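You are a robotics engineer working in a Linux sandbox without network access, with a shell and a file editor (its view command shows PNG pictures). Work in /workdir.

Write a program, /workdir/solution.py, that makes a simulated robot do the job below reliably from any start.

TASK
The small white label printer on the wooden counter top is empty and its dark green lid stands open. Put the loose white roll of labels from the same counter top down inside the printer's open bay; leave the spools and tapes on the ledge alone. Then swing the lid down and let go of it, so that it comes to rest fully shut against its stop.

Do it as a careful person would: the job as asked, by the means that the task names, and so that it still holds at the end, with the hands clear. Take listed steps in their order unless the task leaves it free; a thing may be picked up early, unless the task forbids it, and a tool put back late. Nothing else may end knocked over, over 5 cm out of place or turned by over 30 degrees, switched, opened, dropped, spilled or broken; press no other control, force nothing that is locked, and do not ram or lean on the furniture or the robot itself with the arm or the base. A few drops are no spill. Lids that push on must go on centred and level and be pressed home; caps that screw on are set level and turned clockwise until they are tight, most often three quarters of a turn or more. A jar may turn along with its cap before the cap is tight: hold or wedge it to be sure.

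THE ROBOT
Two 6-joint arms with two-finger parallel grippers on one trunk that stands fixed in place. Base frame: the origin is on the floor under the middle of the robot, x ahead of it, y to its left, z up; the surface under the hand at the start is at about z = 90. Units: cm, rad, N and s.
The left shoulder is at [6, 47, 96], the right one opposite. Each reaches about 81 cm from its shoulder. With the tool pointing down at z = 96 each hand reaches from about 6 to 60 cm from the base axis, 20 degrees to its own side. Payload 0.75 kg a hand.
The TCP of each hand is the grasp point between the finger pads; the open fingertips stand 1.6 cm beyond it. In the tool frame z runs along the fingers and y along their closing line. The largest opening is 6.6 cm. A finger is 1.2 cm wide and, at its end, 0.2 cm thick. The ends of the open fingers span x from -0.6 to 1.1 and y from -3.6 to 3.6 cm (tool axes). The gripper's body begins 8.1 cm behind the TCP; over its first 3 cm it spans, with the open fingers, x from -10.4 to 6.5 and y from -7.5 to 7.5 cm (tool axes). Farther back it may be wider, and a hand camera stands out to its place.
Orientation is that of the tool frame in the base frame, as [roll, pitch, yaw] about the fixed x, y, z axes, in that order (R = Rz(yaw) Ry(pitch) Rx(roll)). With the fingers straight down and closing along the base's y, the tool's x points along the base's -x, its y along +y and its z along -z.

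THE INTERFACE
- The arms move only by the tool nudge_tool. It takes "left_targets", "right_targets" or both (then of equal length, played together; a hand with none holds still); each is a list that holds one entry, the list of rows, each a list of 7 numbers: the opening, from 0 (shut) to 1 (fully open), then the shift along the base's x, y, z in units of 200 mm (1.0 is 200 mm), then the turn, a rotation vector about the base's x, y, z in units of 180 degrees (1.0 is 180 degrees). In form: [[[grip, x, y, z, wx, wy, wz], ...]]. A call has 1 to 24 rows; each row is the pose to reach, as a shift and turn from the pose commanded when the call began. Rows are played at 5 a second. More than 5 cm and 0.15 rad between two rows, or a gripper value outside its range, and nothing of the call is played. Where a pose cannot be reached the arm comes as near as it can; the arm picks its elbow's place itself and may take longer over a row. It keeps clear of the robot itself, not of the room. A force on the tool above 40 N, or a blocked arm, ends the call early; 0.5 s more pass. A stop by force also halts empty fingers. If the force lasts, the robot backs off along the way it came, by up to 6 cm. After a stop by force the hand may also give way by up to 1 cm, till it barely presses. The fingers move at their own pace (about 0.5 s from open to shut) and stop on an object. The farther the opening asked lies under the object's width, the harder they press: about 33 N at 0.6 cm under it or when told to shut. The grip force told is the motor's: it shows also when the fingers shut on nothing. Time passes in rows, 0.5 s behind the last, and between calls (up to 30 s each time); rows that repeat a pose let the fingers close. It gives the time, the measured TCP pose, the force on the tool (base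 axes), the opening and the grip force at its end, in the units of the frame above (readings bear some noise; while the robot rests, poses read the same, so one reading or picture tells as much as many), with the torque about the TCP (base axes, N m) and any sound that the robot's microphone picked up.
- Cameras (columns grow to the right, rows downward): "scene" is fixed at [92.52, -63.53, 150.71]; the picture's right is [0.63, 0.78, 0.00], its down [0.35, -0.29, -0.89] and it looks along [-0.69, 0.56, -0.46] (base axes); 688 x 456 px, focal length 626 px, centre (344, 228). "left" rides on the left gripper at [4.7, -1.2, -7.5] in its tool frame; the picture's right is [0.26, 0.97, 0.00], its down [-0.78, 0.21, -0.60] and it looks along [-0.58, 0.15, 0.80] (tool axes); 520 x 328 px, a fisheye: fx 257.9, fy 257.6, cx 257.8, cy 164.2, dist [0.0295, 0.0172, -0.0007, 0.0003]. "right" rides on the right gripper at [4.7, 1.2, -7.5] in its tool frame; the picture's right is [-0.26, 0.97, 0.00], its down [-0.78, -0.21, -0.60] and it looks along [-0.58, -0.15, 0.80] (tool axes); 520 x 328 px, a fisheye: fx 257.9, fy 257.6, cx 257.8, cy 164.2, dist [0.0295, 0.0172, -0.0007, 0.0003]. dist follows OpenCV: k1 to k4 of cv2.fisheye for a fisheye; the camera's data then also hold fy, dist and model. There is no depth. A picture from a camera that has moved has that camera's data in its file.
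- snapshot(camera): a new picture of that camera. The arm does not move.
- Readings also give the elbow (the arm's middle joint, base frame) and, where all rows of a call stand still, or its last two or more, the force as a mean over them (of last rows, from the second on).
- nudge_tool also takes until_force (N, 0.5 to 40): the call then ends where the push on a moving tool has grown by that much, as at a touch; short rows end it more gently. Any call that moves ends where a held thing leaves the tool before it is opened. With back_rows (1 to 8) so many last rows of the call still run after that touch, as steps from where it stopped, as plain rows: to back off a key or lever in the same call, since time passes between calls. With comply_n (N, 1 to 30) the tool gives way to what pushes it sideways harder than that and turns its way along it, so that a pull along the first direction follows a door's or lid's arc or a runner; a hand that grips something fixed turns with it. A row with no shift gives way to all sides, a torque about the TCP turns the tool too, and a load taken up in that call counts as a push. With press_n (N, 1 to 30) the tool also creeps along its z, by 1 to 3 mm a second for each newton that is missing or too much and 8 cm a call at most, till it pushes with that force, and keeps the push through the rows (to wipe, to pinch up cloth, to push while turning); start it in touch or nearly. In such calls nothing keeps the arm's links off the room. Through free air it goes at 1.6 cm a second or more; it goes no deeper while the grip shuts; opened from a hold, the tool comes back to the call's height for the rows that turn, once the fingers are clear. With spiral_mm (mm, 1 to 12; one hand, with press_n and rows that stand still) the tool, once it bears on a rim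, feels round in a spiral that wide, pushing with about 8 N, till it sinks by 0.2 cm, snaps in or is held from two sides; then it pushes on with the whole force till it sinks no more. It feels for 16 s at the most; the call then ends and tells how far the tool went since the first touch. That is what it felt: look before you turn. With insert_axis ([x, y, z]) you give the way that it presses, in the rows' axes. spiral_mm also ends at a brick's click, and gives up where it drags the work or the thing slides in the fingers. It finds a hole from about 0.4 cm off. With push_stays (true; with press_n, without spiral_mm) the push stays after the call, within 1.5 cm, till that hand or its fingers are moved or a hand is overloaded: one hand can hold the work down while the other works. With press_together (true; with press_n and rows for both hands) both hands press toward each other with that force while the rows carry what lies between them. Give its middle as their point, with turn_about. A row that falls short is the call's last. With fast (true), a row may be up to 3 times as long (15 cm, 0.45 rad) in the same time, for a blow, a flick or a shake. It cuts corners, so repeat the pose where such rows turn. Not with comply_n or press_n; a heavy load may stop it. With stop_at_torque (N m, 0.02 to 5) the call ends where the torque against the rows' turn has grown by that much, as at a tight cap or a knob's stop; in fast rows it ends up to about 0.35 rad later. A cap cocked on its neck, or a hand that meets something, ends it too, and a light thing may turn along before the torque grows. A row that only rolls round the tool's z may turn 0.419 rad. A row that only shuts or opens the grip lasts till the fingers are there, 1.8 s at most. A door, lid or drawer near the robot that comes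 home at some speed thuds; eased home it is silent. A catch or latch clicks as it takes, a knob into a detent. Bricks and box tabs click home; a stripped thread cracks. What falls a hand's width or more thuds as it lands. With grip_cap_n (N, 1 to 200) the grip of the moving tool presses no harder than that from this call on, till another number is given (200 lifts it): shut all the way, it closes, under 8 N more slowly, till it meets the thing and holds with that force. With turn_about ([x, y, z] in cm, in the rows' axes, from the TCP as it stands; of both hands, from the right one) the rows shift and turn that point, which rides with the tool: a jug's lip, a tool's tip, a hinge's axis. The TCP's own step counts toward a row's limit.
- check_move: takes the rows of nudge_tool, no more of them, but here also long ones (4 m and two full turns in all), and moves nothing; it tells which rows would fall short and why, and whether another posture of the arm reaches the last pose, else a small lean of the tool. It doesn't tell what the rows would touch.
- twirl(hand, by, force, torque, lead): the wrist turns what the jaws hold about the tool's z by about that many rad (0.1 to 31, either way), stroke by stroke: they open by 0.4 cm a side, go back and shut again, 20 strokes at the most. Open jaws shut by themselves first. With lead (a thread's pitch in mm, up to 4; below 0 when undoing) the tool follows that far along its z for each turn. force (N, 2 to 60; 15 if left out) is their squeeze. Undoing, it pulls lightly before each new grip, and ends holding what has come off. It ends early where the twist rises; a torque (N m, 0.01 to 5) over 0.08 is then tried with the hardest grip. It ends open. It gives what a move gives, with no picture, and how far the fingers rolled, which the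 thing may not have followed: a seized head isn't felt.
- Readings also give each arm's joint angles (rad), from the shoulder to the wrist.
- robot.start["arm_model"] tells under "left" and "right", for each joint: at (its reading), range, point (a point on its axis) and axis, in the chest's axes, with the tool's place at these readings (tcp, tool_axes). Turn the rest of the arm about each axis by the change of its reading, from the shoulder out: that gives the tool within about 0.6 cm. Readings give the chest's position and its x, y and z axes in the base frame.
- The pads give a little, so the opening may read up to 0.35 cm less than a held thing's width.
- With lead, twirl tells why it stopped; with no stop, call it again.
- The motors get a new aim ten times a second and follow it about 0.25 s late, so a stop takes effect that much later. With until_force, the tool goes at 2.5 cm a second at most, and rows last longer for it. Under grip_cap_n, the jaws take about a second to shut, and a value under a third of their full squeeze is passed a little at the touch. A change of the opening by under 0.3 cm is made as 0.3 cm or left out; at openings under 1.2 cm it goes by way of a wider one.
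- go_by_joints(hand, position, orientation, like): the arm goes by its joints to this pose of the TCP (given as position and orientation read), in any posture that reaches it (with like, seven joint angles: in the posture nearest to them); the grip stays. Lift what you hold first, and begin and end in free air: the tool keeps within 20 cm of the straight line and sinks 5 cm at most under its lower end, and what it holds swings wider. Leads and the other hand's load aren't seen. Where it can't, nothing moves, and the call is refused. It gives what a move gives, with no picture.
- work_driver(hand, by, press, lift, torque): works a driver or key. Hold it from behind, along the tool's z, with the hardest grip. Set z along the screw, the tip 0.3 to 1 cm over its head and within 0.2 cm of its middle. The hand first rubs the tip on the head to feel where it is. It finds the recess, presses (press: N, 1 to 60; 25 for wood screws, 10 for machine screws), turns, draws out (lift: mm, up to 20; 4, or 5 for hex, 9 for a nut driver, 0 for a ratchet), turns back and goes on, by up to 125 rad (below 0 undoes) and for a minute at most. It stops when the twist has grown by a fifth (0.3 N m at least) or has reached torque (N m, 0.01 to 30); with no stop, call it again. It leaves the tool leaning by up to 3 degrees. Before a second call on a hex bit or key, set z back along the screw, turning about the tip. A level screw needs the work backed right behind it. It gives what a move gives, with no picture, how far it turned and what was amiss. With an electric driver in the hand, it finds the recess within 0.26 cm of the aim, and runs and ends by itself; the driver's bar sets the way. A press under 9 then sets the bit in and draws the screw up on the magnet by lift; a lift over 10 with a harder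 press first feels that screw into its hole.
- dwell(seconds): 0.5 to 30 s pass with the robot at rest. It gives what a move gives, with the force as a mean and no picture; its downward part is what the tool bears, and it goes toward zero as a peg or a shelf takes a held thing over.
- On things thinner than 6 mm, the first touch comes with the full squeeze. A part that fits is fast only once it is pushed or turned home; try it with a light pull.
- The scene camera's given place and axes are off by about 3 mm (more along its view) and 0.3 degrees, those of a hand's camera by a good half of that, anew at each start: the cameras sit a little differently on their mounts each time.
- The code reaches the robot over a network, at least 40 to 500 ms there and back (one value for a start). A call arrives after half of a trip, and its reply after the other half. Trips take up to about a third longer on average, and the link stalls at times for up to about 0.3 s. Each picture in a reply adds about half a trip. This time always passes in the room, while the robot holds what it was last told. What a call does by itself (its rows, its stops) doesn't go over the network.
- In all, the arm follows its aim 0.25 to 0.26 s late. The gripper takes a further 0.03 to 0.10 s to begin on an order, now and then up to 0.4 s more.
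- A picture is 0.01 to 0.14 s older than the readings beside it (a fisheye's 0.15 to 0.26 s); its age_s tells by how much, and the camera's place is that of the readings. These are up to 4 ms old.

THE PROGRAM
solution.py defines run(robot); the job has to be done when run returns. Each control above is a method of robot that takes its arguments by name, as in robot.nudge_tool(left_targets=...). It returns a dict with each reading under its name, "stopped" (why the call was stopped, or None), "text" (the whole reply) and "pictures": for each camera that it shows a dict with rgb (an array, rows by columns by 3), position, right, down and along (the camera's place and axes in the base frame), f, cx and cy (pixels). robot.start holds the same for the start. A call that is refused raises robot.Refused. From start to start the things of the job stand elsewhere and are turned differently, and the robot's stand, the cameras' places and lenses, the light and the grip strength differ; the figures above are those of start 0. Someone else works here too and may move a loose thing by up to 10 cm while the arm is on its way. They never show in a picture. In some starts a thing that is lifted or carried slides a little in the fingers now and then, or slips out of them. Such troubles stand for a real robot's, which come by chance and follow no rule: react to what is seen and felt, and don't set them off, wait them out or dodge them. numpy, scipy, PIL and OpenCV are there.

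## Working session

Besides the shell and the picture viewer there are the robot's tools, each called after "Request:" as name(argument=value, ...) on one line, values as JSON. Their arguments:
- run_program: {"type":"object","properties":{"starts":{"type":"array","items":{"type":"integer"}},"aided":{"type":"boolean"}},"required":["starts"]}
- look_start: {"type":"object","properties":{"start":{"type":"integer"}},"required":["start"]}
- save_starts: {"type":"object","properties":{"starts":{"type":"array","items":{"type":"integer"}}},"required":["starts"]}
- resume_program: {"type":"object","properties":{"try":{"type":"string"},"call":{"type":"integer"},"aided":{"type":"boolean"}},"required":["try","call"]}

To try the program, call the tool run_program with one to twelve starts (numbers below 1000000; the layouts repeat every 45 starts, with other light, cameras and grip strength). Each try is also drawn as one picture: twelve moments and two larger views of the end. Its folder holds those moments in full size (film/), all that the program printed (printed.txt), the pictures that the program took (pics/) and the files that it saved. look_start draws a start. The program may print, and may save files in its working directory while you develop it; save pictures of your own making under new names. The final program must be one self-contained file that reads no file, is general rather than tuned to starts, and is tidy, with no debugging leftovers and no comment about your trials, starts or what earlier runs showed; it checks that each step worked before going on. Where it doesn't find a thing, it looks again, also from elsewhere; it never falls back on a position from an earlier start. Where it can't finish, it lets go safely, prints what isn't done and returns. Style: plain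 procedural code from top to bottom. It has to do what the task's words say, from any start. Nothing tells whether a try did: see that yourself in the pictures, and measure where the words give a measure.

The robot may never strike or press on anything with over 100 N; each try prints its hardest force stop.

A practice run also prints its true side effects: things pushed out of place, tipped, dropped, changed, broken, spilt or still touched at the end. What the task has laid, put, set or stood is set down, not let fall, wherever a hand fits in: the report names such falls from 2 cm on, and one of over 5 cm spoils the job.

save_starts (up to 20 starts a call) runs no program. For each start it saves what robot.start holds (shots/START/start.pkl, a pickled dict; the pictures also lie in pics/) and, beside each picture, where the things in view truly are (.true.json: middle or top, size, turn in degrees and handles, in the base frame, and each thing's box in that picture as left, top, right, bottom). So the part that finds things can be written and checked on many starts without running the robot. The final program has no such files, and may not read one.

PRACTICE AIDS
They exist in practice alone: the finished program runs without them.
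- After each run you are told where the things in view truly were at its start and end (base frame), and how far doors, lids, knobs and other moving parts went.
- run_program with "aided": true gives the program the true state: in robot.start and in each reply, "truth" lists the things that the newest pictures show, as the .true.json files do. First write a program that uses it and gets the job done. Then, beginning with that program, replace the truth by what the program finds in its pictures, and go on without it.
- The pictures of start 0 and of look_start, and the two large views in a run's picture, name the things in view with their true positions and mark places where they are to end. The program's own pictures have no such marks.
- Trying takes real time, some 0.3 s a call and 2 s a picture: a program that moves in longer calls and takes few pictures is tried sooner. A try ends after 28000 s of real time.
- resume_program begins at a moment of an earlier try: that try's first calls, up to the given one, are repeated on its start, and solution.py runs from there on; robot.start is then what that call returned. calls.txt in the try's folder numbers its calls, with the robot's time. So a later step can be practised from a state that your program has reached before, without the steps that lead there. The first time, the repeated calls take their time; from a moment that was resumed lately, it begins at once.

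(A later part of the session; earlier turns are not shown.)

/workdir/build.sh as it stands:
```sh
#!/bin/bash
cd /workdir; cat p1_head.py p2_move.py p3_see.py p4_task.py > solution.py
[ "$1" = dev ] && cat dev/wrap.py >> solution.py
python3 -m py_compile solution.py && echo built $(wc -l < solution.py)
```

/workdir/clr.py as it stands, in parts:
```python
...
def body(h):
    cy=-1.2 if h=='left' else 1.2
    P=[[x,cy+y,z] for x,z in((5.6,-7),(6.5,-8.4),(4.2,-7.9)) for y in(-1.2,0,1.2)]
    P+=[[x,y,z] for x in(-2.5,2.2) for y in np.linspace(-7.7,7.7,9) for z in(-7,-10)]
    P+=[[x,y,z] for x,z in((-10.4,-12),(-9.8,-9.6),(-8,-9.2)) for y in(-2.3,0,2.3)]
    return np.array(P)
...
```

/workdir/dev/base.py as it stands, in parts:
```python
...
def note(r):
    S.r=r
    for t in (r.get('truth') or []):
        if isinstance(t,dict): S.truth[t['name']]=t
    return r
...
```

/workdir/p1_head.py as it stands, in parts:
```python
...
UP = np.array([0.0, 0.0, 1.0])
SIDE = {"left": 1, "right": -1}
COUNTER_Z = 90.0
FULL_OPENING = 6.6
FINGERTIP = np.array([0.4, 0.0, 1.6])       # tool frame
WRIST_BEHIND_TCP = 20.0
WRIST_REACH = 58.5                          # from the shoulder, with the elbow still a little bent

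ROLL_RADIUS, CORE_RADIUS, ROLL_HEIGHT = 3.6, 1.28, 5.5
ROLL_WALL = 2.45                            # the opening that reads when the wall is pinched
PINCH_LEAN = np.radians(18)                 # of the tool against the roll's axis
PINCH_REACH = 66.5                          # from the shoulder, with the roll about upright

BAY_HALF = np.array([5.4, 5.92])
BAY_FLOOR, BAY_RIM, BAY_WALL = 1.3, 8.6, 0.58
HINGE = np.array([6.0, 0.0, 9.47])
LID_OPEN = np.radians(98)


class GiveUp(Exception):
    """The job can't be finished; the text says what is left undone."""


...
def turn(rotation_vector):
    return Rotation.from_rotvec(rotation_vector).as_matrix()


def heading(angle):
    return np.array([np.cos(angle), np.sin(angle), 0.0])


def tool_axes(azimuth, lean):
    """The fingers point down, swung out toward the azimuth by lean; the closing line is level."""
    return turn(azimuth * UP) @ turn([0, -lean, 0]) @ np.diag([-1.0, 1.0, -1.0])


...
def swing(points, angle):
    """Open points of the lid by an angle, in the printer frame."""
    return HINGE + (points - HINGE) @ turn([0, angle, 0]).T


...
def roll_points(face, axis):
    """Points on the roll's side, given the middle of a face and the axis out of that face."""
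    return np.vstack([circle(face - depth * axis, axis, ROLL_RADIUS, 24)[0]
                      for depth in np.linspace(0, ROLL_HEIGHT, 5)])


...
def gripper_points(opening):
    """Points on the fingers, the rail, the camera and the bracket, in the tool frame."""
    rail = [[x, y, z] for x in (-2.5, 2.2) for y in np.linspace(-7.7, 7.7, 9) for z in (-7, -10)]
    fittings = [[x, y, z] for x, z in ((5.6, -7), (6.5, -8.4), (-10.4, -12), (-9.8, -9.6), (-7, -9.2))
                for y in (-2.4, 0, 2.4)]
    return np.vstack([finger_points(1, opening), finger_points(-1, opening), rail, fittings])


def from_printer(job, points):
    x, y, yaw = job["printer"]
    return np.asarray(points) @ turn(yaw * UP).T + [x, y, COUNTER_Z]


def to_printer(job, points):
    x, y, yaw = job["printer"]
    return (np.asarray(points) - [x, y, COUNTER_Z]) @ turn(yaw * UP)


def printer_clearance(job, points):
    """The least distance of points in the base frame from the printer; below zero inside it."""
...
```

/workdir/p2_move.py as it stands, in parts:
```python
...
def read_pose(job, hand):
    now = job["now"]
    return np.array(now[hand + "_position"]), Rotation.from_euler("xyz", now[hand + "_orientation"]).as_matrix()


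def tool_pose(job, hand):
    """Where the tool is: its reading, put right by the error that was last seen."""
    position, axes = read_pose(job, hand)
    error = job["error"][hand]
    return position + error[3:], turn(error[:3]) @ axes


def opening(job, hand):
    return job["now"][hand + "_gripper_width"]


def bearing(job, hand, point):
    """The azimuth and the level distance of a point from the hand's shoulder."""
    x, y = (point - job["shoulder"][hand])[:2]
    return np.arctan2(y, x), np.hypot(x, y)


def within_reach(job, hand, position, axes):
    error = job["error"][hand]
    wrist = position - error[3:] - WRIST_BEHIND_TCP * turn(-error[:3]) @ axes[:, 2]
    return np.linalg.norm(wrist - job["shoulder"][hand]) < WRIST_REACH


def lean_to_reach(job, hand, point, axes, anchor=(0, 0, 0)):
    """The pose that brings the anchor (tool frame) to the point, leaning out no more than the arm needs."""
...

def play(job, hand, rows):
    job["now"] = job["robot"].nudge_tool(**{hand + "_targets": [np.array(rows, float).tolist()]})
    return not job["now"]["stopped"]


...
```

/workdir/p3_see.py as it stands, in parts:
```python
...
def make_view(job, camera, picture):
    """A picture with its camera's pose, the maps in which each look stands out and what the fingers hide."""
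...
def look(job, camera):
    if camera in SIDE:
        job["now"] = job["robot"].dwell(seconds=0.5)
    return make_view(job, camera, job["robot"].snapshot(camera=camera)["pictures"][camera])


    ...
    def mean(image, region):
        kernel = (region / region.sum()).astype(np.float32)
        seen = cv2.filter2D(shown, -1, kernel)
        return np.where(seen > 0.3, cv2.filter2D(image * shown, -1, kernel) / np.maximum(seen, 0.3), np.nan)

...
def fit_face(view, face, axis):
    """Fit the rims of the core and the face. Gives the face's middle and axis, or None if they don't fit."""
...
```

```bash
cd /workdir && python3 - <<'EOF'
s=open('p1_head.py').read()
s=s.replace('''PINCH_REACH = 66.5                          # from the shoulder, with the roll about upright
''','''PINCH_REACH, BAY_REACH = 63.5, 67.0         # from the shoulder, for an easy pinch and an easy loading
''')
s=s.replace('''class GiveUp(Exception):
    """The job can't be finished; the text says what is left undone."""
''','''class Setback(Exception):
    """A step did not work; the hand backs off and the program looks again."""


class GiveUp(Exception):
    """The job can't be finished; the text says why."""
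''')
open('p1_head.py','w').write(s)

s=open('p2_move.py').read()
a=s.index('def play(')
s=s[:a]+'''def note(job, reply):
    job["now"] = reply
    job["clicked"] |= "click" in reply["text"]
    return not reply["stopped"]


def play(job, hand, rows):
    return note(job, job["robot"].nudge_tool(**{hand + "_targets": [np.array(rows, float).tolist()]}))


def glide(job, hand, poses, step=3.0):
    """Lead the tool through the poses, by at most step cm a row. False if the arm was stopped."""
    path = [tool_pose(job, hand)]
    for position, axes in poses:
        start, start_axes = path[-1]
        twist = Rotation.from_matrix(axes @ start_axes.T).as_rotvec()
        count = int(np.ceil(max(np.linalg.norm(position - start) / step, np.linalg.norm(twist) / 0.12, 0.5)))
        path += [(start + share * (position - start), turn(share * twist) @ start_axes)
                 for share in np.arange(1, count + 1) / count]
    path.append(path[-1])
    to_readings = turn(-job["error"][hand][:3])
    for first in range(0, len(path) - 1, 24):
        start, start_axes = path[first]
        rows = [[job["grip"][hand], *(position - start) / 20,
                 *to_readings @ Rotation.from_matrix(axes @ start_axes.T).as_rotvec() / np.pi]
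                for position, axes in path[first + 1:first + 25]]
        if not play(job, hand, rows):
            return False
    return True


def miss(job, hand, position):
    return np.linalg.norm(tool_pose(job, hand)[0] - position)


def go(job, hand, poses, step=3.0, within=0.5):
    """Glide through the poses, then make up for what the soft joints lag behind the last one."""
    for _ in range(5):
        if not glide(job, hand, poses, step):
            raise Setback("the arm was stopped")
        poses = poses[-1:]
        if miss(job, hand, poses[0][0]) < within:
            return
    if miss(job, hand, poses[0][0]) > within + 0.6:
        raise Setback("the arm is held back")


def shift(job, hand, by, step=3.0, within=0.5):
    """Move the tool straight away from things; a stop on the way only delays it."""
    position, axes = tool_pose(job, hand)
    pose = lean_to_reach(job, hand, position + by, axes)
    for _ in range(6):
        glide(job, hand, [pose], step)
        if miss(job, hand, pose[0]) < within:
            return


def set_grip(job, hand, width):
    job["grip"][hand] = width / FULL_OPENING
    for _ in range(3):
        if play(job, hand, [[job["grip"][hand], 0, 0, 0, 0, 0, 0]] * 3):
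            return
'''
open('p2_move.py','w').write(s)

s=open('p3_see.py').read()
s=s.replace('''job["now"] = job["robot"].dwell(seconds=0.5)''','''note(job, job["robot"].dwell(seconds=0.5))''')
open('p3_see.py','w').write(s)
EOF
cat > p4_task.py <<'EOF'
# ---------------------------------------------------------------- finding things

def other(hand):
    return "right" if hand == "left" else "left"


def nearer_hand(job, point):
    return min(SIDE, key=lambda hand: bearing(job, hand, point)[1])


def rise(job, hand):
    """Straight up, till the fingers and what they hold are higher than the printer's body."""
    lacking = COUNTER_Z + 18 - tool_pose(job, hand)[0][2]
    if lacking > 1.5:
        shift(job, hand, lacking * UP, 1.5, 1.5)


def go_home(job, hand):
    if miss(job, hand, job["home"][hand][0]) > 4:
        rise(job, hand)
        go(job, hand, [job["home"][hand]], within=2)


def survey(job):
    """Pictures of the counter: from the scene camera, then from each hand in several places."""
    yield look(job, "scene")
    for hand in SIDE:
        go_home(job, other(hand))
        rise(job, hand)
        for reach, azimuth in ((32, -35), (34, -60), (32, -10), (24, -35), (42, -20), (42, -45)):
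            azimuth = np.radians(azimuth) * SIDE[hand]
            position = job["shoulder"][hand] + reach * heading(azimuth) + 20 * UP
            go(job, hand, [lean_to_reach(job, hand, position, tool_axes(azimuth, 0))], within=2)
            set_grip(job, hand, FULL_OPENING)
            yield look(job, hand)


def find_printer(job):
    for view in survey(job):
        fit, share = search_printer(view, job["lid"])
        if share > 0.38:
            job["printer"], job["error"][view["camera"]] = fit[6:9], fit[:6]
            return
    raise GiveUp("the printer was not found")


def bay_azimuth(job, hand):
    """The tool's azimuth at the bay, which leaves the outer finger the bay's longer side."""
    return job["printer"][2] - SIDE[hand] * np.radians(22)


def inspect_printer(job, hand):
    """Look at the printer from close by, which tells the hand's error and the lid's angle. Gives the view."""
    go_home(job, other(hand))
    rise(job, hand)
    azimuth = bay_azimuth(job, hand)
    for back, aside, height, lean in ((8.5, 2, 19, 20), (11, 4, 20, 12), (9, 5, 17, 24), (14, 0, 21, 10)):
        position = from_printer(job, [0, SIDE[hand] * aside, height]) - back * heading(azimuth)
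        radial, distance = bearing(job, hand, position)
        position -= max(0, distance - 59) * heading(radial)
        go(job, hand, [lean_to_reach(job, hand, position, tool_axes(azimuth, np.radians(lean)))], within=1)
        set_grip(job, hand, FULL_OPENING)
        view = look(job, hand)
        fit, share = register(job, view)
        if share > 0.42:
            view["error"] = job["error"][hand] = fit[:6]
            job["lid"] = fit[9]
            return view
    job["printer"] = None
    raise Setback("the printer is not where it was")


def roll_in_bay(job, view):
    face = standing_roll(view, from_printer(job, [0, 0, BAY_FLOOR + ROLL_HEIGHT]), (3, 3))
    return face is not None and np.all(np.abs(to_printer(job, face)[:2]) < 3)


def find_roll(job):
    middle = from_printer(job, [-4, 8, ROLL_HEIGHT])
    for view in survey(job):
        face = standing_roll(view, middle, (17, 31))
        if face is not None:
            return face
    raise GiveUp("the roll was not found")


# ---------------------------------------------------------------- handling the roll
# job["held"] holds the middle of the pinched roll's upper face and its axis, in the tool frame.

def pinch_pose(job, hand, face, azimuth, gap):
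    """The pose with one finger this far short of its place in the core; less deep where the tool must lean far."""
    mouth, axes = np.array([0.34, 2.4 * SIDE[hand], 0.27]), tool_axes(azimuth, PINCH_LEAN)
    lean = np.arccos(-lean_to_reach(job, hand, face, axes, mouth)[1][2, 2])
    return lean_to_reach(job, hand, face, axes, mouth + (gap + 2.5 * max(0, lean - 0.45)) * FINGER_LINE)


def pinch_azimuth(job, hand, face):
    """The azimuth nearest to the arm's own from which the gripper keeps clear of the printer."""
    def merit(offset):
        position, axes = pinch_pose(job, hand, face, radial + offset, 0)
        clearance = printer_clearance(job, position + gripper_points(4.2) @ axes.T)
        return min(clearance, 1.8) - 0.3 * abs(offset)

    radial = bearing(job, hand, face)[0]
    return radial + max(np.radians(np.arange(-90, 91, 10)), key=merit)


def pinching(job, hand):
    return job["grip"][hand] == 0 and abs(opening(job, hand) - ROLL_WALL) < 0.6


def check_hold(job, hand):
    """Make sure that the roll is still in the fingers, and see how it sits there now."""
    view = look(job, hand)
    if not pinching(job, hand):
        raise Setback("the roll is not in the fingers")
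    position, axes = tool_pose(job, hand)
    face, axis = job["held"]
    for slid in (0, 0.7):
        found = fit_face(view, position + axes @ (face - slid * axis), axes @ axis)
        if found:
            job["held"] = (found[0] - position) @ axes, found[1] @ axes
            return


def pick(job, hand, face):
    """Pinch the wall of the standing roll, steering by the hand's camera, and lift it a little."""
    azimuth = pinch_azimuth(job, hand, face)
    position, axes = pinch_pose(job, hand, face, azimuth, 11)
    go(job, hand, [lean_to_reach(job, hand, position - 3 * heading(azimuth), axes)], within=1)
    face = standing_roll(look(job, hand), face, (12, 12))
    if face is None or bearing(job, hand, face)[1] > PINCH_REACH + 5:
        raise Setback("the roll is not where it was")
    azimuth = pinch_azimuth(job, hand, face)
    job["grip"][hand] = 4.2 / FULL_OPENING
    path = [8]
    for gap in (5, 2.6, 2.6, 2.6):
        go(job, hand, [pinch_pose(job, hand, face, azimuth, g) for g in path + [gap]], 0.3 * gap, 0.08 * gap)
        path, expected, face = [], face, standing_roll(look(job, hand), face, (2.5, 2.5))
        if face is None or np.linalg.norm(face - expected) > 2.5:
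            raise Setback("the roll is not where it was")
        if gap < 3 and np.linalg.norm(face - expected) < 0.25:
            break
    go(job, hand, [pinch_pose(job, hand, face, azimuth, 0.6)], 0.4, 0.25)
    go(job, hand, [pinch_pose(job, hand, face, azimuth, 0)], 0.3, 0.18)
    set_grip(job, hand, 0)
    position, axes = tool_pose(job, hand)
    job["held"] = (face - position) @ axes, UP @ axes
    check_hold(job, hand)
    shift(job, hand, 2 * UP, 0.6)
    check_hold(job, hand)


def carry_pose(job, hand, azimuth, foot):
    """The tool's pose with the roll as upright as the reach allows and its lowest point level with the foot."""
    face, axis = job["held"]
    axes = tool_axes(azimuth, PINCH_LEAN)
    upright = turn(np.cross(axes @ axis, UP)) @ axes
    half_height = ROLL_HEIGHT / 2
    for _ in range(3):
        position, axes = lean_to_reach(job, hand, foot + half_height * UP, upright, face - axis * ROLL_HEIGHT / 2)
        half_height = np.ptp(roll_points(face, axis) @ axes[2]) / 2
    return position, axes


def load_clearance(job, position, axes):
    return printer_clearance(job, position + np.vstack([roll_points(*job["held"]), gripper_points(3.2)]) @ axes.T)


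def foot_of(job, hand):
    """The place under the held roll's middle, at the height of its lowest point."""
    position, axes = tool_pose(job, hand)
    points = position + roll_points(*job["held"]) @ axes.T
    return np.r_[points.mean(axis=0)[:2], points[:, 2].min()]


def tool_azimuth(job, hand):
    x, y, _ = tool_pose(job, hand)[1][:, 1]
    return np.arctan2(-x, y)


def let_go(job, hand):
    """Open a little and draw the finger out of the core."""
    set_grip(job, hand, 3.3)
    out = -tool_pose(job, hand)[1] @ FINGER_LINE
    shift(job, hand, 3 * out, 0.6, 0.8)
    shift(job, hand, 6 * out, 2, 2)


def set_down(job, hand, azimuth, foot):
    go(job, hand, [carry_pose(job, hand, azimuth, foot + UP)], 0.5, 0.3)
    for _ in range(3):
        glide(job, hand, [carry_pose(job, hand, azimuth, foot - 0.2 * UP)], 0.4)
        if foot_of(job, hand)[2] < foot[2] + 0.3:
            break
    let_go(job, hand)


def relay_spot(job, hand):
    """The place beside the printer's tray where this hand leaves the roll for the other."""
    return from_printer(job, [-13.5, SIDE[hand] * 10.8, 0])


def pass_on(job, hand):
    spot = relay_spot(job, hand)
    azimuth = pinch_azimuth(job, hand, spot + ROLL_HEIGHT * UP)
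    start, start_azimuth = foot_of(job, hand), tool_azimuth(job, hand)
    aside = from_printer(job, [-11, SIDE[hand] * 13, 0])
    go(job, hand, [carry_pose(job, hand, azimuth, place + max(2.2, start[2] - COUNTER_Z) * UP) for place in (aside, spot)], 1.5)
    check_hold(job, hand)
    set_down(job, hand, azimuth, spot)


def roomiest_foot(job, hand, azimuth, height):
    """The place in the bay, at this height, that leaves the roll and the fingers the most room."""
    middle = from_printer(job, [0, 0, height])
    position, axes = carry_pose(job, hand, azimuth, middle)
    offsets = [np.array([x, y, 0]) for x in np.arange(-1, 1.1, 0.2) for y in np.arange(-1.4, 1.5, 0.2)]
    return middle + max(offsets, key=lambda o: load_clearance(job, position + o, axes) - 0.1 * np.linalg.norm(o))


def put_in_bay(job, hand):
    """Carry the roll low to the printer, lift it over the rim and stand it on the bay's floor."""
    azimuth, start_azimuth, start = bay_azimuth(job, hand), tool_azimuth(job, hand), foot_of(job, hand)
    toward = (from_printer(job, [-4, 0, 0]) - start) * [1, 1, 0]
    beside = start
    for share in np.linspace(0, 1, 30):
        if load_clearance(job, *carry_pose(job, hand, start_azimuth, start + share * toward)) < 2.8:
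            break
        beside = start + share * toward
    level = COUNTER_Z + BAY_RIM + 3
    go(job, hand, [carry_pose(job, hand, start_azimuth, np.r_[beside[:2], z]) for z in np.linspace(start[2], level, 4)], 1.5)
    check_hold(job, hand)
    entry = roomiest_foot(job, hand, azimuth, BAY_RIM - 2)
    go(job, hand, [carry_pose(job, hand, start_azimuth + share * (azimuth - start_azimuth),
                              np.r_[(beside + share * (entry - beside))[:2], level]) for share in (0.33, 0.67, 1)], 1.5)
    check_hold(job, hand)
    entry = roomiest_foot(job, hand, azimuth, BAY_RIM - 2)
    go(job, hand, [carry_pose(job, hand, azimuth, entry + 2.9 * UP)], 0.8, 0.3)
    go(job, hand, [carry_pose(job, hand, azimuth, entry)], 0.6)
    go(job, hand, [carry_pose(job, hand, azimuth, roomiest_foot(job, hand, azimuth, 4))], 0.6, 0.4)
    check_hold(job, hand)
    set_down(job, hand, azimuth, roomiest_foot(job, hand, azimuth, BAY_FLOOR))


def reaches_bay(job, hand):
    bay = from_printer(job, [0, 0, 0])
    return bearing(job, hand, bay)[1] < max(BAY_REACH, bearing(job, other(hand), bay)[1])


def picking_hand(job, face):
    """The hand nearer to the roll, unless only the other can load it and is able to take it."""
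    hand = nearer_hand(job, face)
    left_for_other = np.linalg.norm((face - relay_spot(job, hand))[:2]) < 2.5
    if not reaches_bay(job, hand) and (left_for_other or bearing(job, other(hand), face)[1] < PINCH_REACH):
        return other(hand)
    return hand


def load_roll(job):
    hand, face = "left", None
    for _ in range(12):
        try:
            if not pinching(job, hand):
                if job["printer"] is None:
                    find_printer(job)
                if job["carried"] and roll_in_bay(job, inspect_printer(job, hand)):
                    return
                job["carried"] = False
                face = find_roll(job) if face is None else face
                hand = picking_hand(job, face)
                inspect_printer(job, hand)
                pick(job, hand, face)
            if reaches_bay(job, hand):
                job["carried"], face = True, None
                put_in_bay(job, hand)
            else:
                pass_on(job, hand)
                face = relay_spot(job, hand) + ROLL_HEIGHT * UP
        except Setback as setback:
            print("Trying again:", setback)
            face = None
            if not pinching(job, hand) and job["grip"][hand] == 0 and opening(job, hand) > 0.5:
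                let_go(job, hand)
            rise(job, hand)
    raise GiveUp("the roll could not be brought into the bay")


# ---------------------------------------------------------------- shutting the lid

def lid_pose(job, hand, angle, gap):
    """The shut fingers' tip this far off the lid's outer face: from the side while it stands, later from above."""
    standing = np.clip((np.degrees(angle) - 15) / 60, 0, 1)
    tip = from_printer(job, swing(np.array([-4.3 + standing, SIDE[hand] * (1.2 + 2.2 * standing), LID_TOP + gap]), angle))
    radial = bearing(job, hand, tip)[0]
    sideways = job["printer"][2] - SIDE[hand] * np.radians(64)
    for share in np.linspace(standing, 0, 12):
        axes = tool_axes(radial + share * (sideways - radial), np.radians(32 + 41 * standing))
        if within_reach(job, hand, tip - axes @ FINGERTIP, axes):
            break
    return lean_to_reach(job, hand, tip, axes, FINGERTIP)


def swing_lid_down(job, hand):
    """Lead the lid along its arc with the shut fingers, then press little by little till the catch clicks."""
    set_grip(job, hand, 0)
    position, axes = lid_pose(job, hand, job["lid"], 3.5)
    go(job, hand, [(position - 8 * axes[:, 2], axes)], within=1)
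    go(job, hand, [(position, axes)], 1.5)
    job["clicked"] = False
    go(job, hand, [lid_pose(job, hand, angle, 0) for angle in np.linspace(job["lid"], np.radians(8), 12)], 0.8, 0.8)
    go(job, hand, [lid_pose(job, hand, np.radians(4), 0)], 0.3, 0.8)
    position, axes = lid_pose(job, hand, 0, 0)
    for _ in range(12):
        if job["clicked"] or not glide(job, hand, [(np.r_[position[:2], tool_pose(job, hand)[0][2] - 0.5], axes)], 0.2):
            break


def shut_lid(job):
    hand = nearer_hand(job, from_printer(job, [8, 0, 0]))
    job["clicked"], presses = False, 0
    for _ in range(6):
        try:
            if job["printer"] is None:
                find_printer(job)
            inspect_printer(job, hand)
            if job["lid"] < np.radians(3 if job["clicked"] else 1 if presses > 1 else -90):
                return
            swing_lid_down(job, hand)
            presses += 1
        except Setback as setback:
            print("Trying again:", setback)
        shift(job, hand, 6 * UP - 3 * tool_pose(job, hand)[1][:, 2], 1.5, 1.5)
    raise GiveUp("the lid does not shut")


# ---------------------------------------------------------------- the job

def run(robot):
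    start = robot.start
    job = {"robot": robot, "now": start, "printer": None, "lid": LID_OPEN, "clicked": False, "carried": False,
           "grip": {hand: 1.0 for hand in SIDE}, "error": {camera: np.zeros(6) for camera in ("left", "right", "scene")}}
    job["home"] = {hand: read_pose(job, hand) for hand in SIDE}
    job["shoulder"] = {hand: start["chest position"] + np.array(start["arm_model"][hand]["point"][1]) @ start["chest axes"]
                       for hand in SIDE}
    try:
        load_roll(job)
        shut_lid(job)
        print("Done: the roll is in the bay and the lid is shut.")
    except GiveUp as reason:
        print("Not done:", reason)
    for hand in SIDE:
        go_home(job, hand)
EOF
python3 - <<'EOF'
s=open('/workdir/p1_head.py').read()
s=s.replace('''FINGERTIP = np.array([0.4, 0.0, 1.6])       # tool frame
''','''FINGERTIP = np.array([0.4, 0.0, 1.6])       # tool frame
FINGER_LINE = np.array([0.11, 0.0, 0.994])  # a finger's middle line, tool frame
''').replace("LID_OPEN = np.radians(98)","LID_TOP, LID_OPEN = 9.4, np.radians(98)")
open('/workdir/p1_head.py','w').write(s)
EOF
cat > dev/wrap.py <<'EOF'


# ======== development logging ========
import pickle as _pk
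np.set_printoptions(precision=2, suppress=True, linewidth=200)
_D={'f':None,'views':[],'truth':{},'depth':0,'job':None,'calls':[]}
def _log(*a):
    if _D['f'] is None: _D['f']=open('dbg.txt','w')
    j=_D['job']; print(f"{j['now']['time']:6.1f}" if j else '', ' '*_D['depth'],*a,file=_D['f'],flush=True)
def _fmt(x):
    if isinstance(x,dict): return '{}'
    if isinstance(x,tuple): return '('+', '.join(_fmt(y) for y in x)+')'
    if isinstance(x,float): return f'{x:.2f}'
    return str(x)
def _wrap(name):
    f=globals()[name]
    def g(*a,**k):
        if a and isinstance(a[0],dict) and 'robot' in a[0]: _D['job']=a[0]
        _log('>',name,*[_fmt(x) for x in a[1:]]);_D['depth']+=1
        try: r=f(*a,**k)
        except Setback as e:
            if not hasattr(e,'seen'): e.seen=1;_log('SETBACK',e)
            raise
        finally: _D['depth']-=1
        if r is not None and not isinstance(r,dict): _log('<',name,_fmt(r))
        return r
    globals()[name]=g
for _n in 'find_printer find_roll inspect_printer roll_in_bay pick pass_on put_in_bay set_down let_go shut_lid swing_lid_down pick_lying stand_up regrasp put_back lay_in_bay'.split():
    if _n in globals(): _wrap(_n)
def look(job,camera):
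    _D['job']=job;rb=job['robot']
    if camera in SIDE: note(job,rb.dwell(seconds=0.5))
    r=rb.snapshot(camera=camera);pic=r['pictures'][camera]
    T={t['name']:t for t in (r.get('truth') or [])};_D['truth']=T
    _D['views'].append(dict(camera=camera,pic=pic,truth=T,job={k:(dict(v) if isinstance(v,dict) else v) for k,v in job.items() if k not in('robot','now')},now={k:v for k,v in job['now'].items() if k not in('pictures','arm_model')}))
    t=T.get('label roll');l=T.get('label printer lid')
    if l: _D['org']=np.array(l['pivot'])-[6.0,0,9.3]
    _log('look',len(_D['views'])-1,camera,*(['T roll',t['centre'],t['tilt']] if t else []),*(['lid',l['now'],l['pivot']] if l else []))
    return make_view(job,camera,pic)
def _state(job,hand):
    p,R=tool_pose(job,hand);q,Q=read_pose(job,hand)
    return (to_printer(job,p) if job['printer'] is not None else p),round(np.degrees(np.arccos(-R[2,2]))),np.linalg.norm(q-20*Q[:,2]-job['shoulder'][hand])
_gl=glide
def glide(job,hand,poses,step=3.0):
    p0=tool_pose(job,hand)[0];r=_gl(job,hand,poses,step);p,lean,d=_state(job,hand);m=tool_pose(job,hand)[0]-poses[-1][0]
    if np.linalg.norm(poses[-1][0]-p0)>1.2 or not r or job.get('lid',1)<1.8 and job['grip'][hand]==0 and opening(job,hand)<.5 and p[2]<13:
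        _log('gl',hand[0],p,'miss',m,'lean',lean,'d %.1f'%d,'F %.0f'%np.linalg.norm(job['now'][hand+'_wrist_force']),'w',opening(job,hand),'' if r else 'STOPPED')
    return r
_play=play
def play(job,hand,rows):
    b=job['now'];r=_play(job,hand,rows);n=job['now']
    _D['calls'].append(dict(hand=hand,rows=np.array(rows),now={k:v for k,v in n.items() if k not in('pictures','arm_model','truth')},d=_state(job,hand)[2]))
    std=('time','left_','right_','chest','left joints','right joints','stops so far','stopped in')
    extra=[l for l in n['text'].split('\n') if not l.startswith(std) and l.strip()]
    if n['stopped'] or extra: _log('!!',(n['stopped'] or '')[:110],extra,n[hand+'_wrist_force'])
    return r
_reg=register
def register(job,view):
    f,s=_reg(job,view)
    if f is not None: _log('register',np.degrees(f[:3]),f[3:6],'lid',round(np.degrees(f[9]),1),'share',round(s,2))
    return f,s
_sp=search_printer
def search_printer(view,a):
    f,s=_sp(view,a);_log('search',f[6:8],np.degrees(f[8:]),round(s,2));return f,s
_sr=standing_roll
def standing_roll(view,m,h):
    f=_sr(view,m,h);_log('standing_roll',f);return f
_hr=check_hold
def check_hold(job,hand):
    old=job['held'];x=_hr(job,hand);r=job['held']
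    p,R=tool_pose(job,hand);c=to_printer(job,p+R@(r[0]-2.75*r[1]));T=_D['truth'];e=''
    if 'label roll' in T and 'org' in _D: e=np.array(T['label roll']['centre'])-_D['org']-c
    _log('held',r[0],r[1],'SAME' if r is old else '','centre',c,'tilt',round(np.degrees(np.arccos((R@r[1])[2]))),'true-est',e,'w',opening(job,hand))
    return x
_run=run
def run(robot):
    try:
        _run(robot)
        if _D['job'] and _D['job']['printer'] is not None: register(_D['job'],look(_D['job'],'scene'))
    finally:
        _pk.dump(_D['views'],open('views.pkl','wb'));_pk.dump(_D['calls'],open('calls.pkl','wb'))
EOF
./build.sh dev; cat t2.py
```

```text
built 977
exec(open('t1.py').read().split("if __name__")[0]);exec(open('p4_task.py').read())
for b in ((48.2,7),(53.2,2),(58.2,-8),(53.2,-13)):
    job=mkjob(None);job['printer']=np.array([*b,0]);job['shoulder']={'left':np.array([6,47,96.]),'right':np.array([6,-47,96.])}
    h=nearer_hand(job,from_printer(job,[8,0,0]));G=gripper_points(0);nf=176
    F=np.vstack([G[:nf],(G[:44]+G[44:88])/2,(G[88:132]+G[132:176])/2]);B=G[nf:]
    lid=LID_OPEN;print(b,h)
    def lidd(P,a):
        ex=np.abs(swing(to_printer(job,P),-a)-[0,0,8.8])-[5.9,6.35,.35];return (np.linalg.norm(np.maximum(ex,0),axis=1)+np.minimum(ex.max(1),0))
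    seq=[(98,3.5),(98,2),(98,1)]+[(a,0) for a in np.linspace(98,0,50)]
    for k,(a,gap) in enumerate(seq):
        p,R=lid_pose(job,h,np.radians(a),gap);d0=lidd(p+F@R.T,lid).min()
        while lid>0 and lidd(p+F@R.T,lid).min()<0.1: lid-=.005
        job['lid']=lid
        if k<1 or k%7==3: print(round(a),gap,'lid',round(np.degrees(lid)),'fd',round(d0,1),'contact',F[lidd(p+F@R.T,lid).argmin()],'body clr',round(printer_clearance(job,p+B@R.T),1),'z',R[:,2],within_reach(job,h,p,R))
```

```bash
cd /workdir && cat > t2.py <<'EOF'
exec(open('solution.py').read().split("# ======== dev")[0]);np.set_printoptions(precision=2,suppress=True,linewidth=160)
for b in ((48.2,7),(53.2,2),(58.2,-8),(58.2,2)):
    job={'error':{h:np.zeros(6) for h in SIDE}};job['printer']=np.array([*b,0]);job['shoulder']={'left':np.array([6,47,96.]),'right':np.array([6,-47,96.])}
    h=nearer_hand(job,from_printer(job,[8,0,0]));G=gripper_points(0);nf=176
    F=np.vstack([G[:nf],(G[:44]+G[44:88])/2,(G[88:132]+G[132:176])/2]);B=G[nf:]
    lid=LID_OPEN;print(b,h)
    def lidd(P,a):
        ex=np.abs(swing(to_printer(job,P),-a)-[0,0,9.1])-[5.95,6.43,.26];return (np.linalg.norm(np.maximum(ex,0),axis=1)+np.minimum(ex.max(1),0))
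    seq=[(98,3.5),(98,2),(98,1)]+[(a,0) for a in np.linspace(98,0,50)]
    for k,(a,gap) in enumerate(seq):
        p,R=lid_pose(job,h,np.radians(a),gap);d0=lidd(p+F@R.T,lid).min()
        while lid>0 and lidd(p+F@R.T,lid).min()<0.1: lid-=.005
        job['lid']=lid
        if k<1 or k%7==3: print(round(a),gap,'lid',round(np.degrees(lid)),'fd',round(d0,1),'contact',F[lidd(p+F@R.T,lid).argmin()],'body clr',round(printer_clearance(job,p+B@R.T),1),'z',R[:,2],within_reach(job,h,p,R))
EOF
python3 t2.py
```

```text
(48.2, 7) left
98 3.5 lid 97 fd 0.0 contact [-0.17 -1.69 -2.8 ] body clr 3.2 z [ 0.42 -0.86 -0.29] True
98 0 lid 78 fd -0.2 contact [ 1.84 -1.57 -2.4 ] body clr 3.3 z [ 0.42 -0.86 -0.29] True
84 0 lid 65 fd 0.0 contact [ 1.84 -1.57 -2.4 ] body clr 3.8 z [ 0.42 -0.86 -0.29] True
70 0 lid 52 fd -0.2 contact [ 1.92 -1.69 -2.8 ] body clr 3.4 z [ 0.44 -0.83 -0.35] True
56 0 lid 45 fd -0.0 contact [ 1.67 -1.32 -1.6 ] body clr 3.4 z [ 0.47 -0.72 -0.5 ] True
42 0 lid 37 fd -0.2 contact [ 1.42 -0.93 -0.4 ] body clr 3.7 z [ 0.47 -0.61 -0.64] True
28 0 lid 24 fd -0.2 contact [ 1.  -0.2  1.6] body clr 4.7 z [ 0.43 -0.49 -0.76] True
14 0 lid 11 fd -0.2 contact [ 1.  -0.2  1.6] body clr 5.5 z [ 0.37 -0.38 -0.85] True
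0 0 lid 0 fd -0.2 contact [1.  0.2 1.6] body clr 5.6 z [ 0.37 -0.38 -0.85] True
(53.2, 2) left
98 3.5 lid 97 fd 0.0 contact [-0.17 -1.69 -2.8 ] body clr 3.2 z [ 0.42 -0.86 -0.29] True
98 0 lid 78 fd -0.2 contact [ 1.84 -1.57 -2.4 ] body clr 3.3 z [ 0.42 -0.86 -0.29] True
84 0 lid 65 fd 0.0 contact [ 1.84 -1.57 -2.4 ] body clr 3.8 z [ 0.42 -0.86 -0.29] True
70 0 lid 53 fd -0.2 contact [ 1.92 -1.69 -2.8 ] body clr 3.5 z [ 0.44 -0.83 -0.35] True
56 0 lid 45 fd -0.0 contact [ 1.67 -1.32 -1.6 ] body clr 3.4 z [ 0.47 -0.73 -0.5 ] True
42 0 lid 37 fd -0.1 contact [ 1.42 -0.93 -0.4 ] body clr 3.7 z [ 0.47 -0.61 -0.64] True
28 0 lid 24 fd -0.2 contact [ 1.  -0.2  1.6] body clr 4.7 z [ 0.43 -0.49 -0.76] True
14 0 lid 11 fd -0.2 contact [ 1.  -0.2  1.6] body clr 5.5 z [ 0.37 -0.38 -0.85] True
0 0 lid 0 fd -0.2 contact [1.  0.2 1.6] body clr 5.6 z [ 0.37 -0.38 -0.85] True
(58.2, -8) right
98 3.5 lid 93 fd -0.3 contact [-0.28  1.93 -3.6 ] body clr 2.5 z [ 0.51  0.81 -0.29] True
98 0 lid 78 fd -0.2 contact [ 1.84  1.57 -2.4 ] body clr 3.3 z [ 0.42  0.86 -0.29] True
84 0 lid 65 fd 0.0 contact [ 1.84  1.57 -2.4 ] body clr 3.8 z [ 0.42  0.86 -0.29] True
70 0 lid 52 fd -0.1 contact [ 1.92  1.69 -2.8 ] body clr 3.4 z [ 0.45  0.82 -0.35] True
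56 0 lid 45 fd -0.0 contact [ 1.67  1.32 -1.6 ] body clr 3.4 z [ 0.5   0.71 -0.5 ] True
42 0 lid 36 fd -0.1 contact [ 1.42  0.93 -0.4 ] body clr 3.8 z [ 0.51  0.58 -0.64] True
28 0 lid 24 fd -0.2 contact [1.  0.2 1.6] body clr 4.8 z [ 0.48  0.45 -0.76] True
14 0 lid 11 fd -0.2 contact [1.  0.2 1.6] body clr 5.6 z [ 0.42  0.33 -0.85] True
0 0 lid 0 fd -0.2 contact [ 1.  -0.2  1.6] body clr 5.7 z [ 0.42  0.33 -0.85] True
(58.2, 2) left
98 3.5 lid 77 fd -0.2 contact [ 2.43 -2.2  -5.2 ] body clr 1.3 z [ 0.71 -0.64 -0.29] True
98 0 lid 76 fd 0.0 contact [ 1.84 -1.57 -2.4 ] body clr 3.1 z [ 0.46 -0.84 -0.29] True
84 0 lid 65 fd 0.0 contact [ 1.84 -1.57 -2.4 ] body clr 3.8 z [ 0.42 -0.86 -0.29] True
70 0 lid 52 fd -0.2 contact [ 1.92 -1.69 -2.8 ] body clr 3.4 z [ 0.44 -0.83 -0.35] True
56 0 lid 45 fd -0.0 contact [ 1.67 -1.32 -1.6 ] body clr 3.4 z [ 0.48 -0.72 -0.5 ] True
42 0 lid 36 fd -0.2 contact [ 1.42 -0.93 -0.4 ] body clr 3.8 z [ 0.49 -0.6  -0.64] True
28 0 lid 24 fd -0.2 contact [ 1.  -0.2  1.6] body clr 4.8 z [ 0.45 -0.47 -0.76] True
14 0 lid 11 fd -0.2 contact [ 1.  -0.2  1.6] body clr 5.3 z [ 0.42 -0.38 -0.82] True
0 0 lid 0 fd -0.2 contact [1.  0.2 1.6] body clr 5.6 z [ 0.39 -0.36 -0.85] True
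```

Request:
run_program(starts=[2,3,8,6,7,9], aided=true)

```text
start 2: the program ran to its end; ended at 246 s after 180 calls; force stops 0; side effects: none; picture: runs/009_start2/film.png
truly, at the start (base frame, cm): label roll middle [50.7, 14.9, 92.7], turned -83.0 degrees; label printer lid middle [65.0, -8.0, 105.4], turned to 97.9 degrees (shut 0.0, open 100.0); expired card middle [46.0, -54.0, 90.0], turned -78.0 degrees; impulse sealer power switch middle [55.5, -67.0, 92.5], slid to -0.0 (shut 0.0, open 1.4); length of twine middle [41.8, -18.9, 90.2]; label button middle [49.8, -12.1, 98.1], slid to -0.0 (shut 0.0, open 0.2)
truly, at the end (base frame, cm): label roll middle [59.9, -8.0, 93.9], turned -123.0 degrees; label printer lid middle [59.8, -7.8, 98.9], turned to -0.0 degrees (shut 0.0, open 100.0); expired card middle [46.0, -54.0, 90.0], turned -78.0 degrees; length of twine middle [41.8, -18.9, 90.2]
truly, parts that move: label printer lid turns from 0 (shut) to 100 (open) degrees: 97.9 at the start, -0 to 99.7 on the way, -0 at the end; impulse sealer power switch slides from 0 (shut) to 14 (open) mm: -0 at the start, -0 to -0 on the way, -0 at the end; label button slides from 0 (shut) to 2 (open) mm: -0 at the start, -0 to -0 on the way, -0 at the end; scale tare button slides from 0 (shut) to 2 (open) mm: -0 at the start, -0 to -0 on the way, -0 at the end; top card drawer slides from 0 (shut) to 390 (open) mm: 0 at the start, 0 to 0 on the way, 0 at the end; scale pan slides from 0 (shut) to 13 (open) mm: 0.1 at the start, 0.1 to 0.1 on the way, 0.1 at the end; scale on button slides from 0 (shut) to 2 (open) mm: -0 at the start, -0 to -0 on the way, -0 at the end; second card drawer slides from 0 (shut) to 390 (open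) mm: 0 at the start, 0 to 0 on the way, 0 at the end
Trying again: the roll is not where it was
Done: the roll is in the bay and the lid is shut.

start 3: the program ran to its end; ended at 224 s after 144 calls; force stops 0; side effects: none; picture: runs/009_start3/film.png
truly, at the start (base frame, cm): label roll middle [50.0, 11.8, 92.7], turned -91.0 degrees; label printer lid middle [60.0, -3.0, 105.4], turned to 97.9 degrees (shut 0.0, open 100.0); expired card middle [41.0, -49.0, 90.0], turned -78.0 degrees; impulse sealer power switch middle [50.5, -62.0, 92.5], slid to -0.0 (shut 0.0, open 1.4); sealer arm middle [66.3, -64.0, 105.3], turned to -0.0 degrees (shut 0.0, open 24.0); length of twine middle [36.8, -13.9, 90.2]; card sleeve middle [47.8, -79.0, 90.1], turned -87.0 degrees
truly, at the end (base frame, cm): label roll middle [53.4, -3.7, 94.1], turned -147.0 degrees; label printer lid middle [53.2, -3.0, 99.0], turned to -0.0 degrees (shut 0.0, open 100.0); expired card middle [41.0, -49.0, 90.0], turned -78.0 degrees; impulse sealer power switch middle [50.5, -62.0, 92.5], slid to -0.0 (shut 0.0, open 1.4); sealer arm middle [66.3, -64.0, 105.3], turned to -0.0 degrees (shut 0.0, open 24.0); scale on button middle [60.0, 27.8, 93.1], slid to -0.0 (shut 0.0, open 0.2); length of twine middle [36.8, -13.9, 90.2]; card sleeve middle [47.8, -79.0, 90.1], turned -87.0 degrees
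truly, parts that move: label printer lid turns from 0 (shut) to 100 (open) degrees: 97.9 at the start, -0 to 97.9 on the way, -0 at the end; impulse sealer power switch slides from 0 (shut) to 14 (open) mm: -0 at the start, -0 to -0 on the way, -0 at the end; sealer arm turns from 0 (shut) to 24 (open) degrees: -0 at the start, -0 to -0 on the way, -0 at the end; label button slides from 0 (shut) to 2 (open) mm: -0 at the start, -0 to -0 on the way, -0 at the end; scale tare button slides from 0 (shut) to 2 (open) mm: -0 at the start, -0 to -0 on the way, -0 at the end; top card drawer slides from 0 (shut) to 390 (open) mm: 0 at the start, 0 to 0 on the way, 0 at the end; scale pan slides from 0 (shut) to 13 (open) mm: 0.1 at the start, 0.1 to 0.1 on the way, 0.1 at the end; second card drawer slides from 0 (shut) to 390 (open) mm: 0 at the start, 0 to 0 on the way, 0 at the end
Trying again: the roll is not where it was
Done: the roll is in the bay and the lid is shut.

start 8: the program ran to its end; ended at 212 s after 125 calls; force stops 0; side effects: none; picture: runs/009_start8/film.png
truly, at the start (base frame, cm): label roll middle [48.6, 13.5, 92.7], turned 22.0 degrees; label printer lid middle [60.0, -13.0, 105.4], turned to 97.9 degrees (shut 0.0, open 100.0); expired card middle [41.0, -59.0, 90.0], turned -78.0 degrees; length of twine middle [36.8, -23.9, 90.2]; label button middle [44.8, -17.1, 98.1], slid to -0.0 (shut 0.0, open 0.2); label printer middle [48.3, -13.0, 94.4], turned -90.0 degrees
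truly, at the end (base frame, cm): label roll middle [52.9, -11.7, 94.1], turned -22.0 degrees; label printer lid middle [53.6, -11.5, 99.0], turned to -0.0 degrees (shut 0.0, open 100.0); expired card middle [41.0, -59.0, 90.0], turned -78.0 degrees; length of twine middle [36.8, -23.9, 90.2]; label button middle [45.6, -16.4, 98.0], slid to -0.0 (shut 0.0, open 0.2); label printer middle [48.7, -12.0, 94.4], turned -84.0 degrees
truly, parts that move: label printer lid turns from 0 (shut) to 100 (open) degrees: 97.9 at the start, -0 to 97.9 on the way, -0 at the end; label button slides from 0 (shut) to 2 (open) mm: -0 at the start, -0 to -0 on the way, -0 at the end; scale on button slides from 0 (shut) to 2 (open) mm: -0 at the start, -0 to -0 on the way, -0 at the end; scale tare button slides from 0 (shut) to 2 (open) mm: -0 at the start, -0 to -0 on the way, -0 at the end; top card drawer slides from 0 (shut) to 390 (open) mm: 0 at the start, 0 to 0 on the way, 0 at the end; scale pan slides from 0 (shut) to 13 (open) mm: 0.1 at the start, 0.1 to 0.1 on the way, 0.1 at the end; impulse sealer power switch slides from 0 (shut) to 14 (open) mm: -0 at the start, -0 to -0 on the way, -0 at the end; second card drawer slides from 0 (shut) to 390 (open) mm: 0 at the start, 0 to 0 on the way, 0 at the end
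Done: the roll is in the bay and the lid is shut.

start 6: the program ran to its end; ended at 206 s after 117 calls; force stops 0; side effects: none; picture: runs/009_start6/film.png
truly, at the start (base frame, cm): label roll middle [32.0, 17.0, 92.7], turned 31.0 degrees; label printer lid middle [55.0, -3.0, 105.4], turned to 97.9 degrees (shut 0.0, open 100.0); expired card middle [36.0, -49.0, 90.0], turned -78.0 degrees; impulse sealer power switch middle [45.5, -62.0, 92.5], slid to -0.0 (shut 0.0, open 1.4); sealer arm middle [61.3, -64.0, 105.3], turned to -0.0 degrees (shut 0.0, open 24.0); length of twine middle [31.8, -13.9, 90.2]; impulse sealer middle [62.0, -64.0, 95.5], turned -90.0 degrees; card sleeve middle [42.8, -79.0, 90.1], turned -87.0 degrees; tape lever middle [72.0, -43.3, 107.0], turned to -0.0 degrees (shut 0.0, open 65.0); label button middle [39.8, -7.1, 98.1], slid to -0.0 (shut 0.0, open 0.2)
truly, at the end (base frame, cm): label roll middle [48.3, -0.2, 94.1], turned 57.0 degrees; label printer lid middle [48.6, -1.1, 99.0], turned to -0.0 degrees (shut 0.0, open 100.0); expired card middle [36.0, -49.0, 90.0], turned -78.0 degrees; impulse sealer power switch middle [45.5, -62.0, 92.5], slid to -0.0 (shut 0.0, open 1.4); sealer arm middle [61.3, -64.0, 105.3], turned to -0.0 degrees (shut 0.0, open 24.0); scale on button middle [55.0, 27.8, 93.1], slid to -0.0 (shut 0.0, open 0.2); tape lever middle [72.0, -43.3, 107.0], turned to -0.0 degrees (shut 0.0, open 65.0); length of twine middle [31.8, -13.9, 90.2]; impulse sealer middle [62.0, -64.0, 95.5], turned -90.0 degrees; card sleeve middle [42.8, -79.0, 90.1], turned -87.0 degrees; gummed tape dispenser middle [68.0, -31.5, 99.5], turned -90.0 degrees; label button middle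 [40.8, -6.2, 98.1], slid to -0.0 (shut 0.0, open 0.2)
truly, parts that move: label printer lid turns from 0 (shut) to 100 (open) degrees: 97.9 at the start, -0 to 97.9 on the way, -0 at the end; impulse sealer power switch slides from 0 (shut) to 14 (open) mm: -0 at the start, -0 to -0 on the way, -0 at the end; sealer arm turns from 0 (shut) to 24 (open) degrees: -0 at the start, -0 to -0 on the way, -0 at the end; tape lever turns from 0 (shut) to 65 (open) degrees: -0 at the start, -0 to -0 on the way, -0 at the end; label button slides from 0 (shut) to 2 (open) mm: -0 at the start, -0 to -0 on the way, -0 at the end; scale tare button slides from 0 (shut) to 2 (open) mm: -0 at the start, -0 to -0 on the way, -0 at the end; top card drawer slides from 0 (shut) to 390 (open) mm: 0 at the start, 0 to 0 on the way, 0 at the end; scale pan slides from 0 (shut) to 13 (open) mm: 0.1 at the start, 0.1 to 0.1 on the way, 0.1 at the end
Trying again: the arm was stopped
Done: the roll is in the bay and the lid is shut.

start 7: the program ran to its end; ended at 121 s after 95 calls; force stops 0; side effects: none; picture: runs/009_start7/film.png
truly, at the start (base frame, cm): label roll middle [40.4, 14.3, 92.7], turned -171.0 degrees; label roll bay top [48.2, 2.0, 91.3], turned -90.0 degrees; label printer lid middle [55.0, 2.0, 105.4], turned to 97.9 degrees (shut 0.0, open 100.0); expired card middle [36.0, -44.0, 90.0], turned -78.0 degrees; impulse sealer power switch middle [45.5, -57.0, 92.5], slid to -0.0 (shut 0.0, open 1.4); sealer arm middle [61.3, -59.0, 105.3], turned to -0.0 degrees (shut 0.0, open 24.0); scale on button middle [55.0, 32.8, 93.1], slid to -0.0 (shut 0.0, open 0.2); card sleeve middle [42.8, -74.0, 90.1], turned -87.0 degrees; impulse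 sealer middle [62.0, -59.0, 95.5], turned -90.0 degrees; scale tare button middle [55.0, 19.2, 93.1], slid to -0.0 (shut 0.0, open 0.2); tape lever middle [72.0, -38.3, 107.0], turned to -0.0 degrees (shut 0.0, open 65.0)
truly, at the end (base frame, cm): label printer lid middle [48.2, 2.0, 99.0], turned to -0.0 degrees (shut 0.0, open 100.0); expired card middle [36.0, -44.0, 90.0], turned -78.0 degrees; impulse sealer power switch middle [45.5, -57.0, 92.5], slid to -0.0 (shut 0.0, open 1.4); sealer arm middle [61.3, -59.0, 105.3], turned to -0.0 degrees (shut 0.0, open 24.0); scale on button middle [55.0, 32.8, 93.1], slid to -0.0 (shut 0.0, open 0.2); card sleeve middle [42.8, -74.0, 90.1], turned -87.0 degrees; impulse sealer middle [62.0, -59.0, 95.5], turned -90.0 degrees; scale tare button middle [55.0, 19.2, 93.1], slid to -0.0 (shut 0.0, open 0.2); tape lever middle [72.0, -38.3, 107.0], turned to -0.0 degrees (shut 0.0, open 65.0)
truly, parts that move: label printer lid turns from 0 (shut) to 100 (open) degrees: 97.9 at the start, -0 to 97.9 on the way, -0 at the end; impulse sealer power switch slides from 0 (shut) to 14 (open) mm: -0 at the start, -0 to -0 on the way, -0 at the end; sealer arm turns from 0 (shut) to 24 (open) degrees: -0 at the start, -0 to -0 on the way, -0 at the end; scale on button slides from 0 (shut) to 2 (open) mm: -0 at the start, -0 to -0 on the way, -0 at the end; scale tare button slides from 0 (shut) to 2 (open) mm: -0 at the start, -0 to -0 on the way, -0 at the end; tape lever turns from 0 (shut) to 65 (open) degrees: -0 at the start, -0 to -0 on the way, -0 at the end; label button slides from 0 (shut) to 2 (open) mm: -0 at the start, -0 to -0 on the way, -0 at the end; top card drawer slides from 0 (shut) to 390 (open)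 mm: 0 at the start, 0 to 0 on the way, 0 at the end
Trying again: the roll is not where it was
Done: the roll is in the bay and the lid is shut.

start 9: the program ran to its end; ended at 133 s after 80 calls; force stops 0; side effects: none; picture: runs/009_start9/film.png
truly, at the start (base frame, cm): label roll middle [43.0, 16.6, 92.7], turned -99.0 degrees; label printer lid middle [60.0, 2.0, 105.4], turned to 97.9 degrees (shut 0.0, open 100.0); expired card middle [41.0, -44.0, 90.0], turned -78.0 degrees; impulse sealer power switch middle [50.5, -57.0, 92.5], slid to -0.0 (shut 0.0, open 1.4); sealer arm middle [66.3, -59.0, 105.3], turned to -0.0 degrees (shut 0.0, open 24.0); scale on button middle [60.0, 32.8, 93.1], slid to -0.0 (shut 0.0, open 0.2); card sleeve middle [47.8, -74.0, 90.1], turned -87.0 degrees
truly, at the end (base frame, cm): label printer lid middle [53.5, 2.0, 99.0], turned to -0.0 degrees (shut 0.0, open 100.0); expired card middle [41.0, -44.0, 90.0], turned -78.0 degrees; impulse sealer power switch middle [50.5, -57.0, 92.5], slid to -0.0 (shut 0.0, open 1.4); sealer arm middle [66.3, -59.0, 105.3], turned to -0.0 degrees (shut 0.0, open 24.0); scale on button middle [60.0, 32.8, 93.1], slid to -0.0 (shut 0.0, open 0.2); card sleeve middle [47.8, -74.0, 90.1], turned -87.0 degrees
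truly, parts that move: label printer lid turns from 0 (shut) to 100 (open) degrees: 97.9 at the start, -0 to 97.9 on the way, -0 at the end; impulse sealer power switch slides from 0 (shut) to 14 (open) mm: -0 at the start, -0 to -0 on the way, -0 at the end; sealer arm turns from 0 (shut) to 24 (open) degrees: -0 at the start, -0 to -0 on the way, -0 at the end; scale on button slides from 0 (shut) to 2 (open) mm: -0 at the start, -0 to -0 on the way, -0 at the end; label button slides from 0 (shut) to 2 (open) mm: -0 at the start, -0 to -0 on the way, -0 at the end; scale tare button slides from 0 (shut) to 2 (open) mm: -0 at the start, -0 to -0 on the way, -0 at the end; top card drawer slides from 0 (shut) to 390 (open) mm: 0 at the start, 0 to 0 on the way, 0 at the end; scale pan slides from 0 (shut) to 13 (open) mm: 0.1 at the start, 0.1 to 0.1 on the way, 0.1 at the end
Done: the roll is in the bay and the lid is shut.
```

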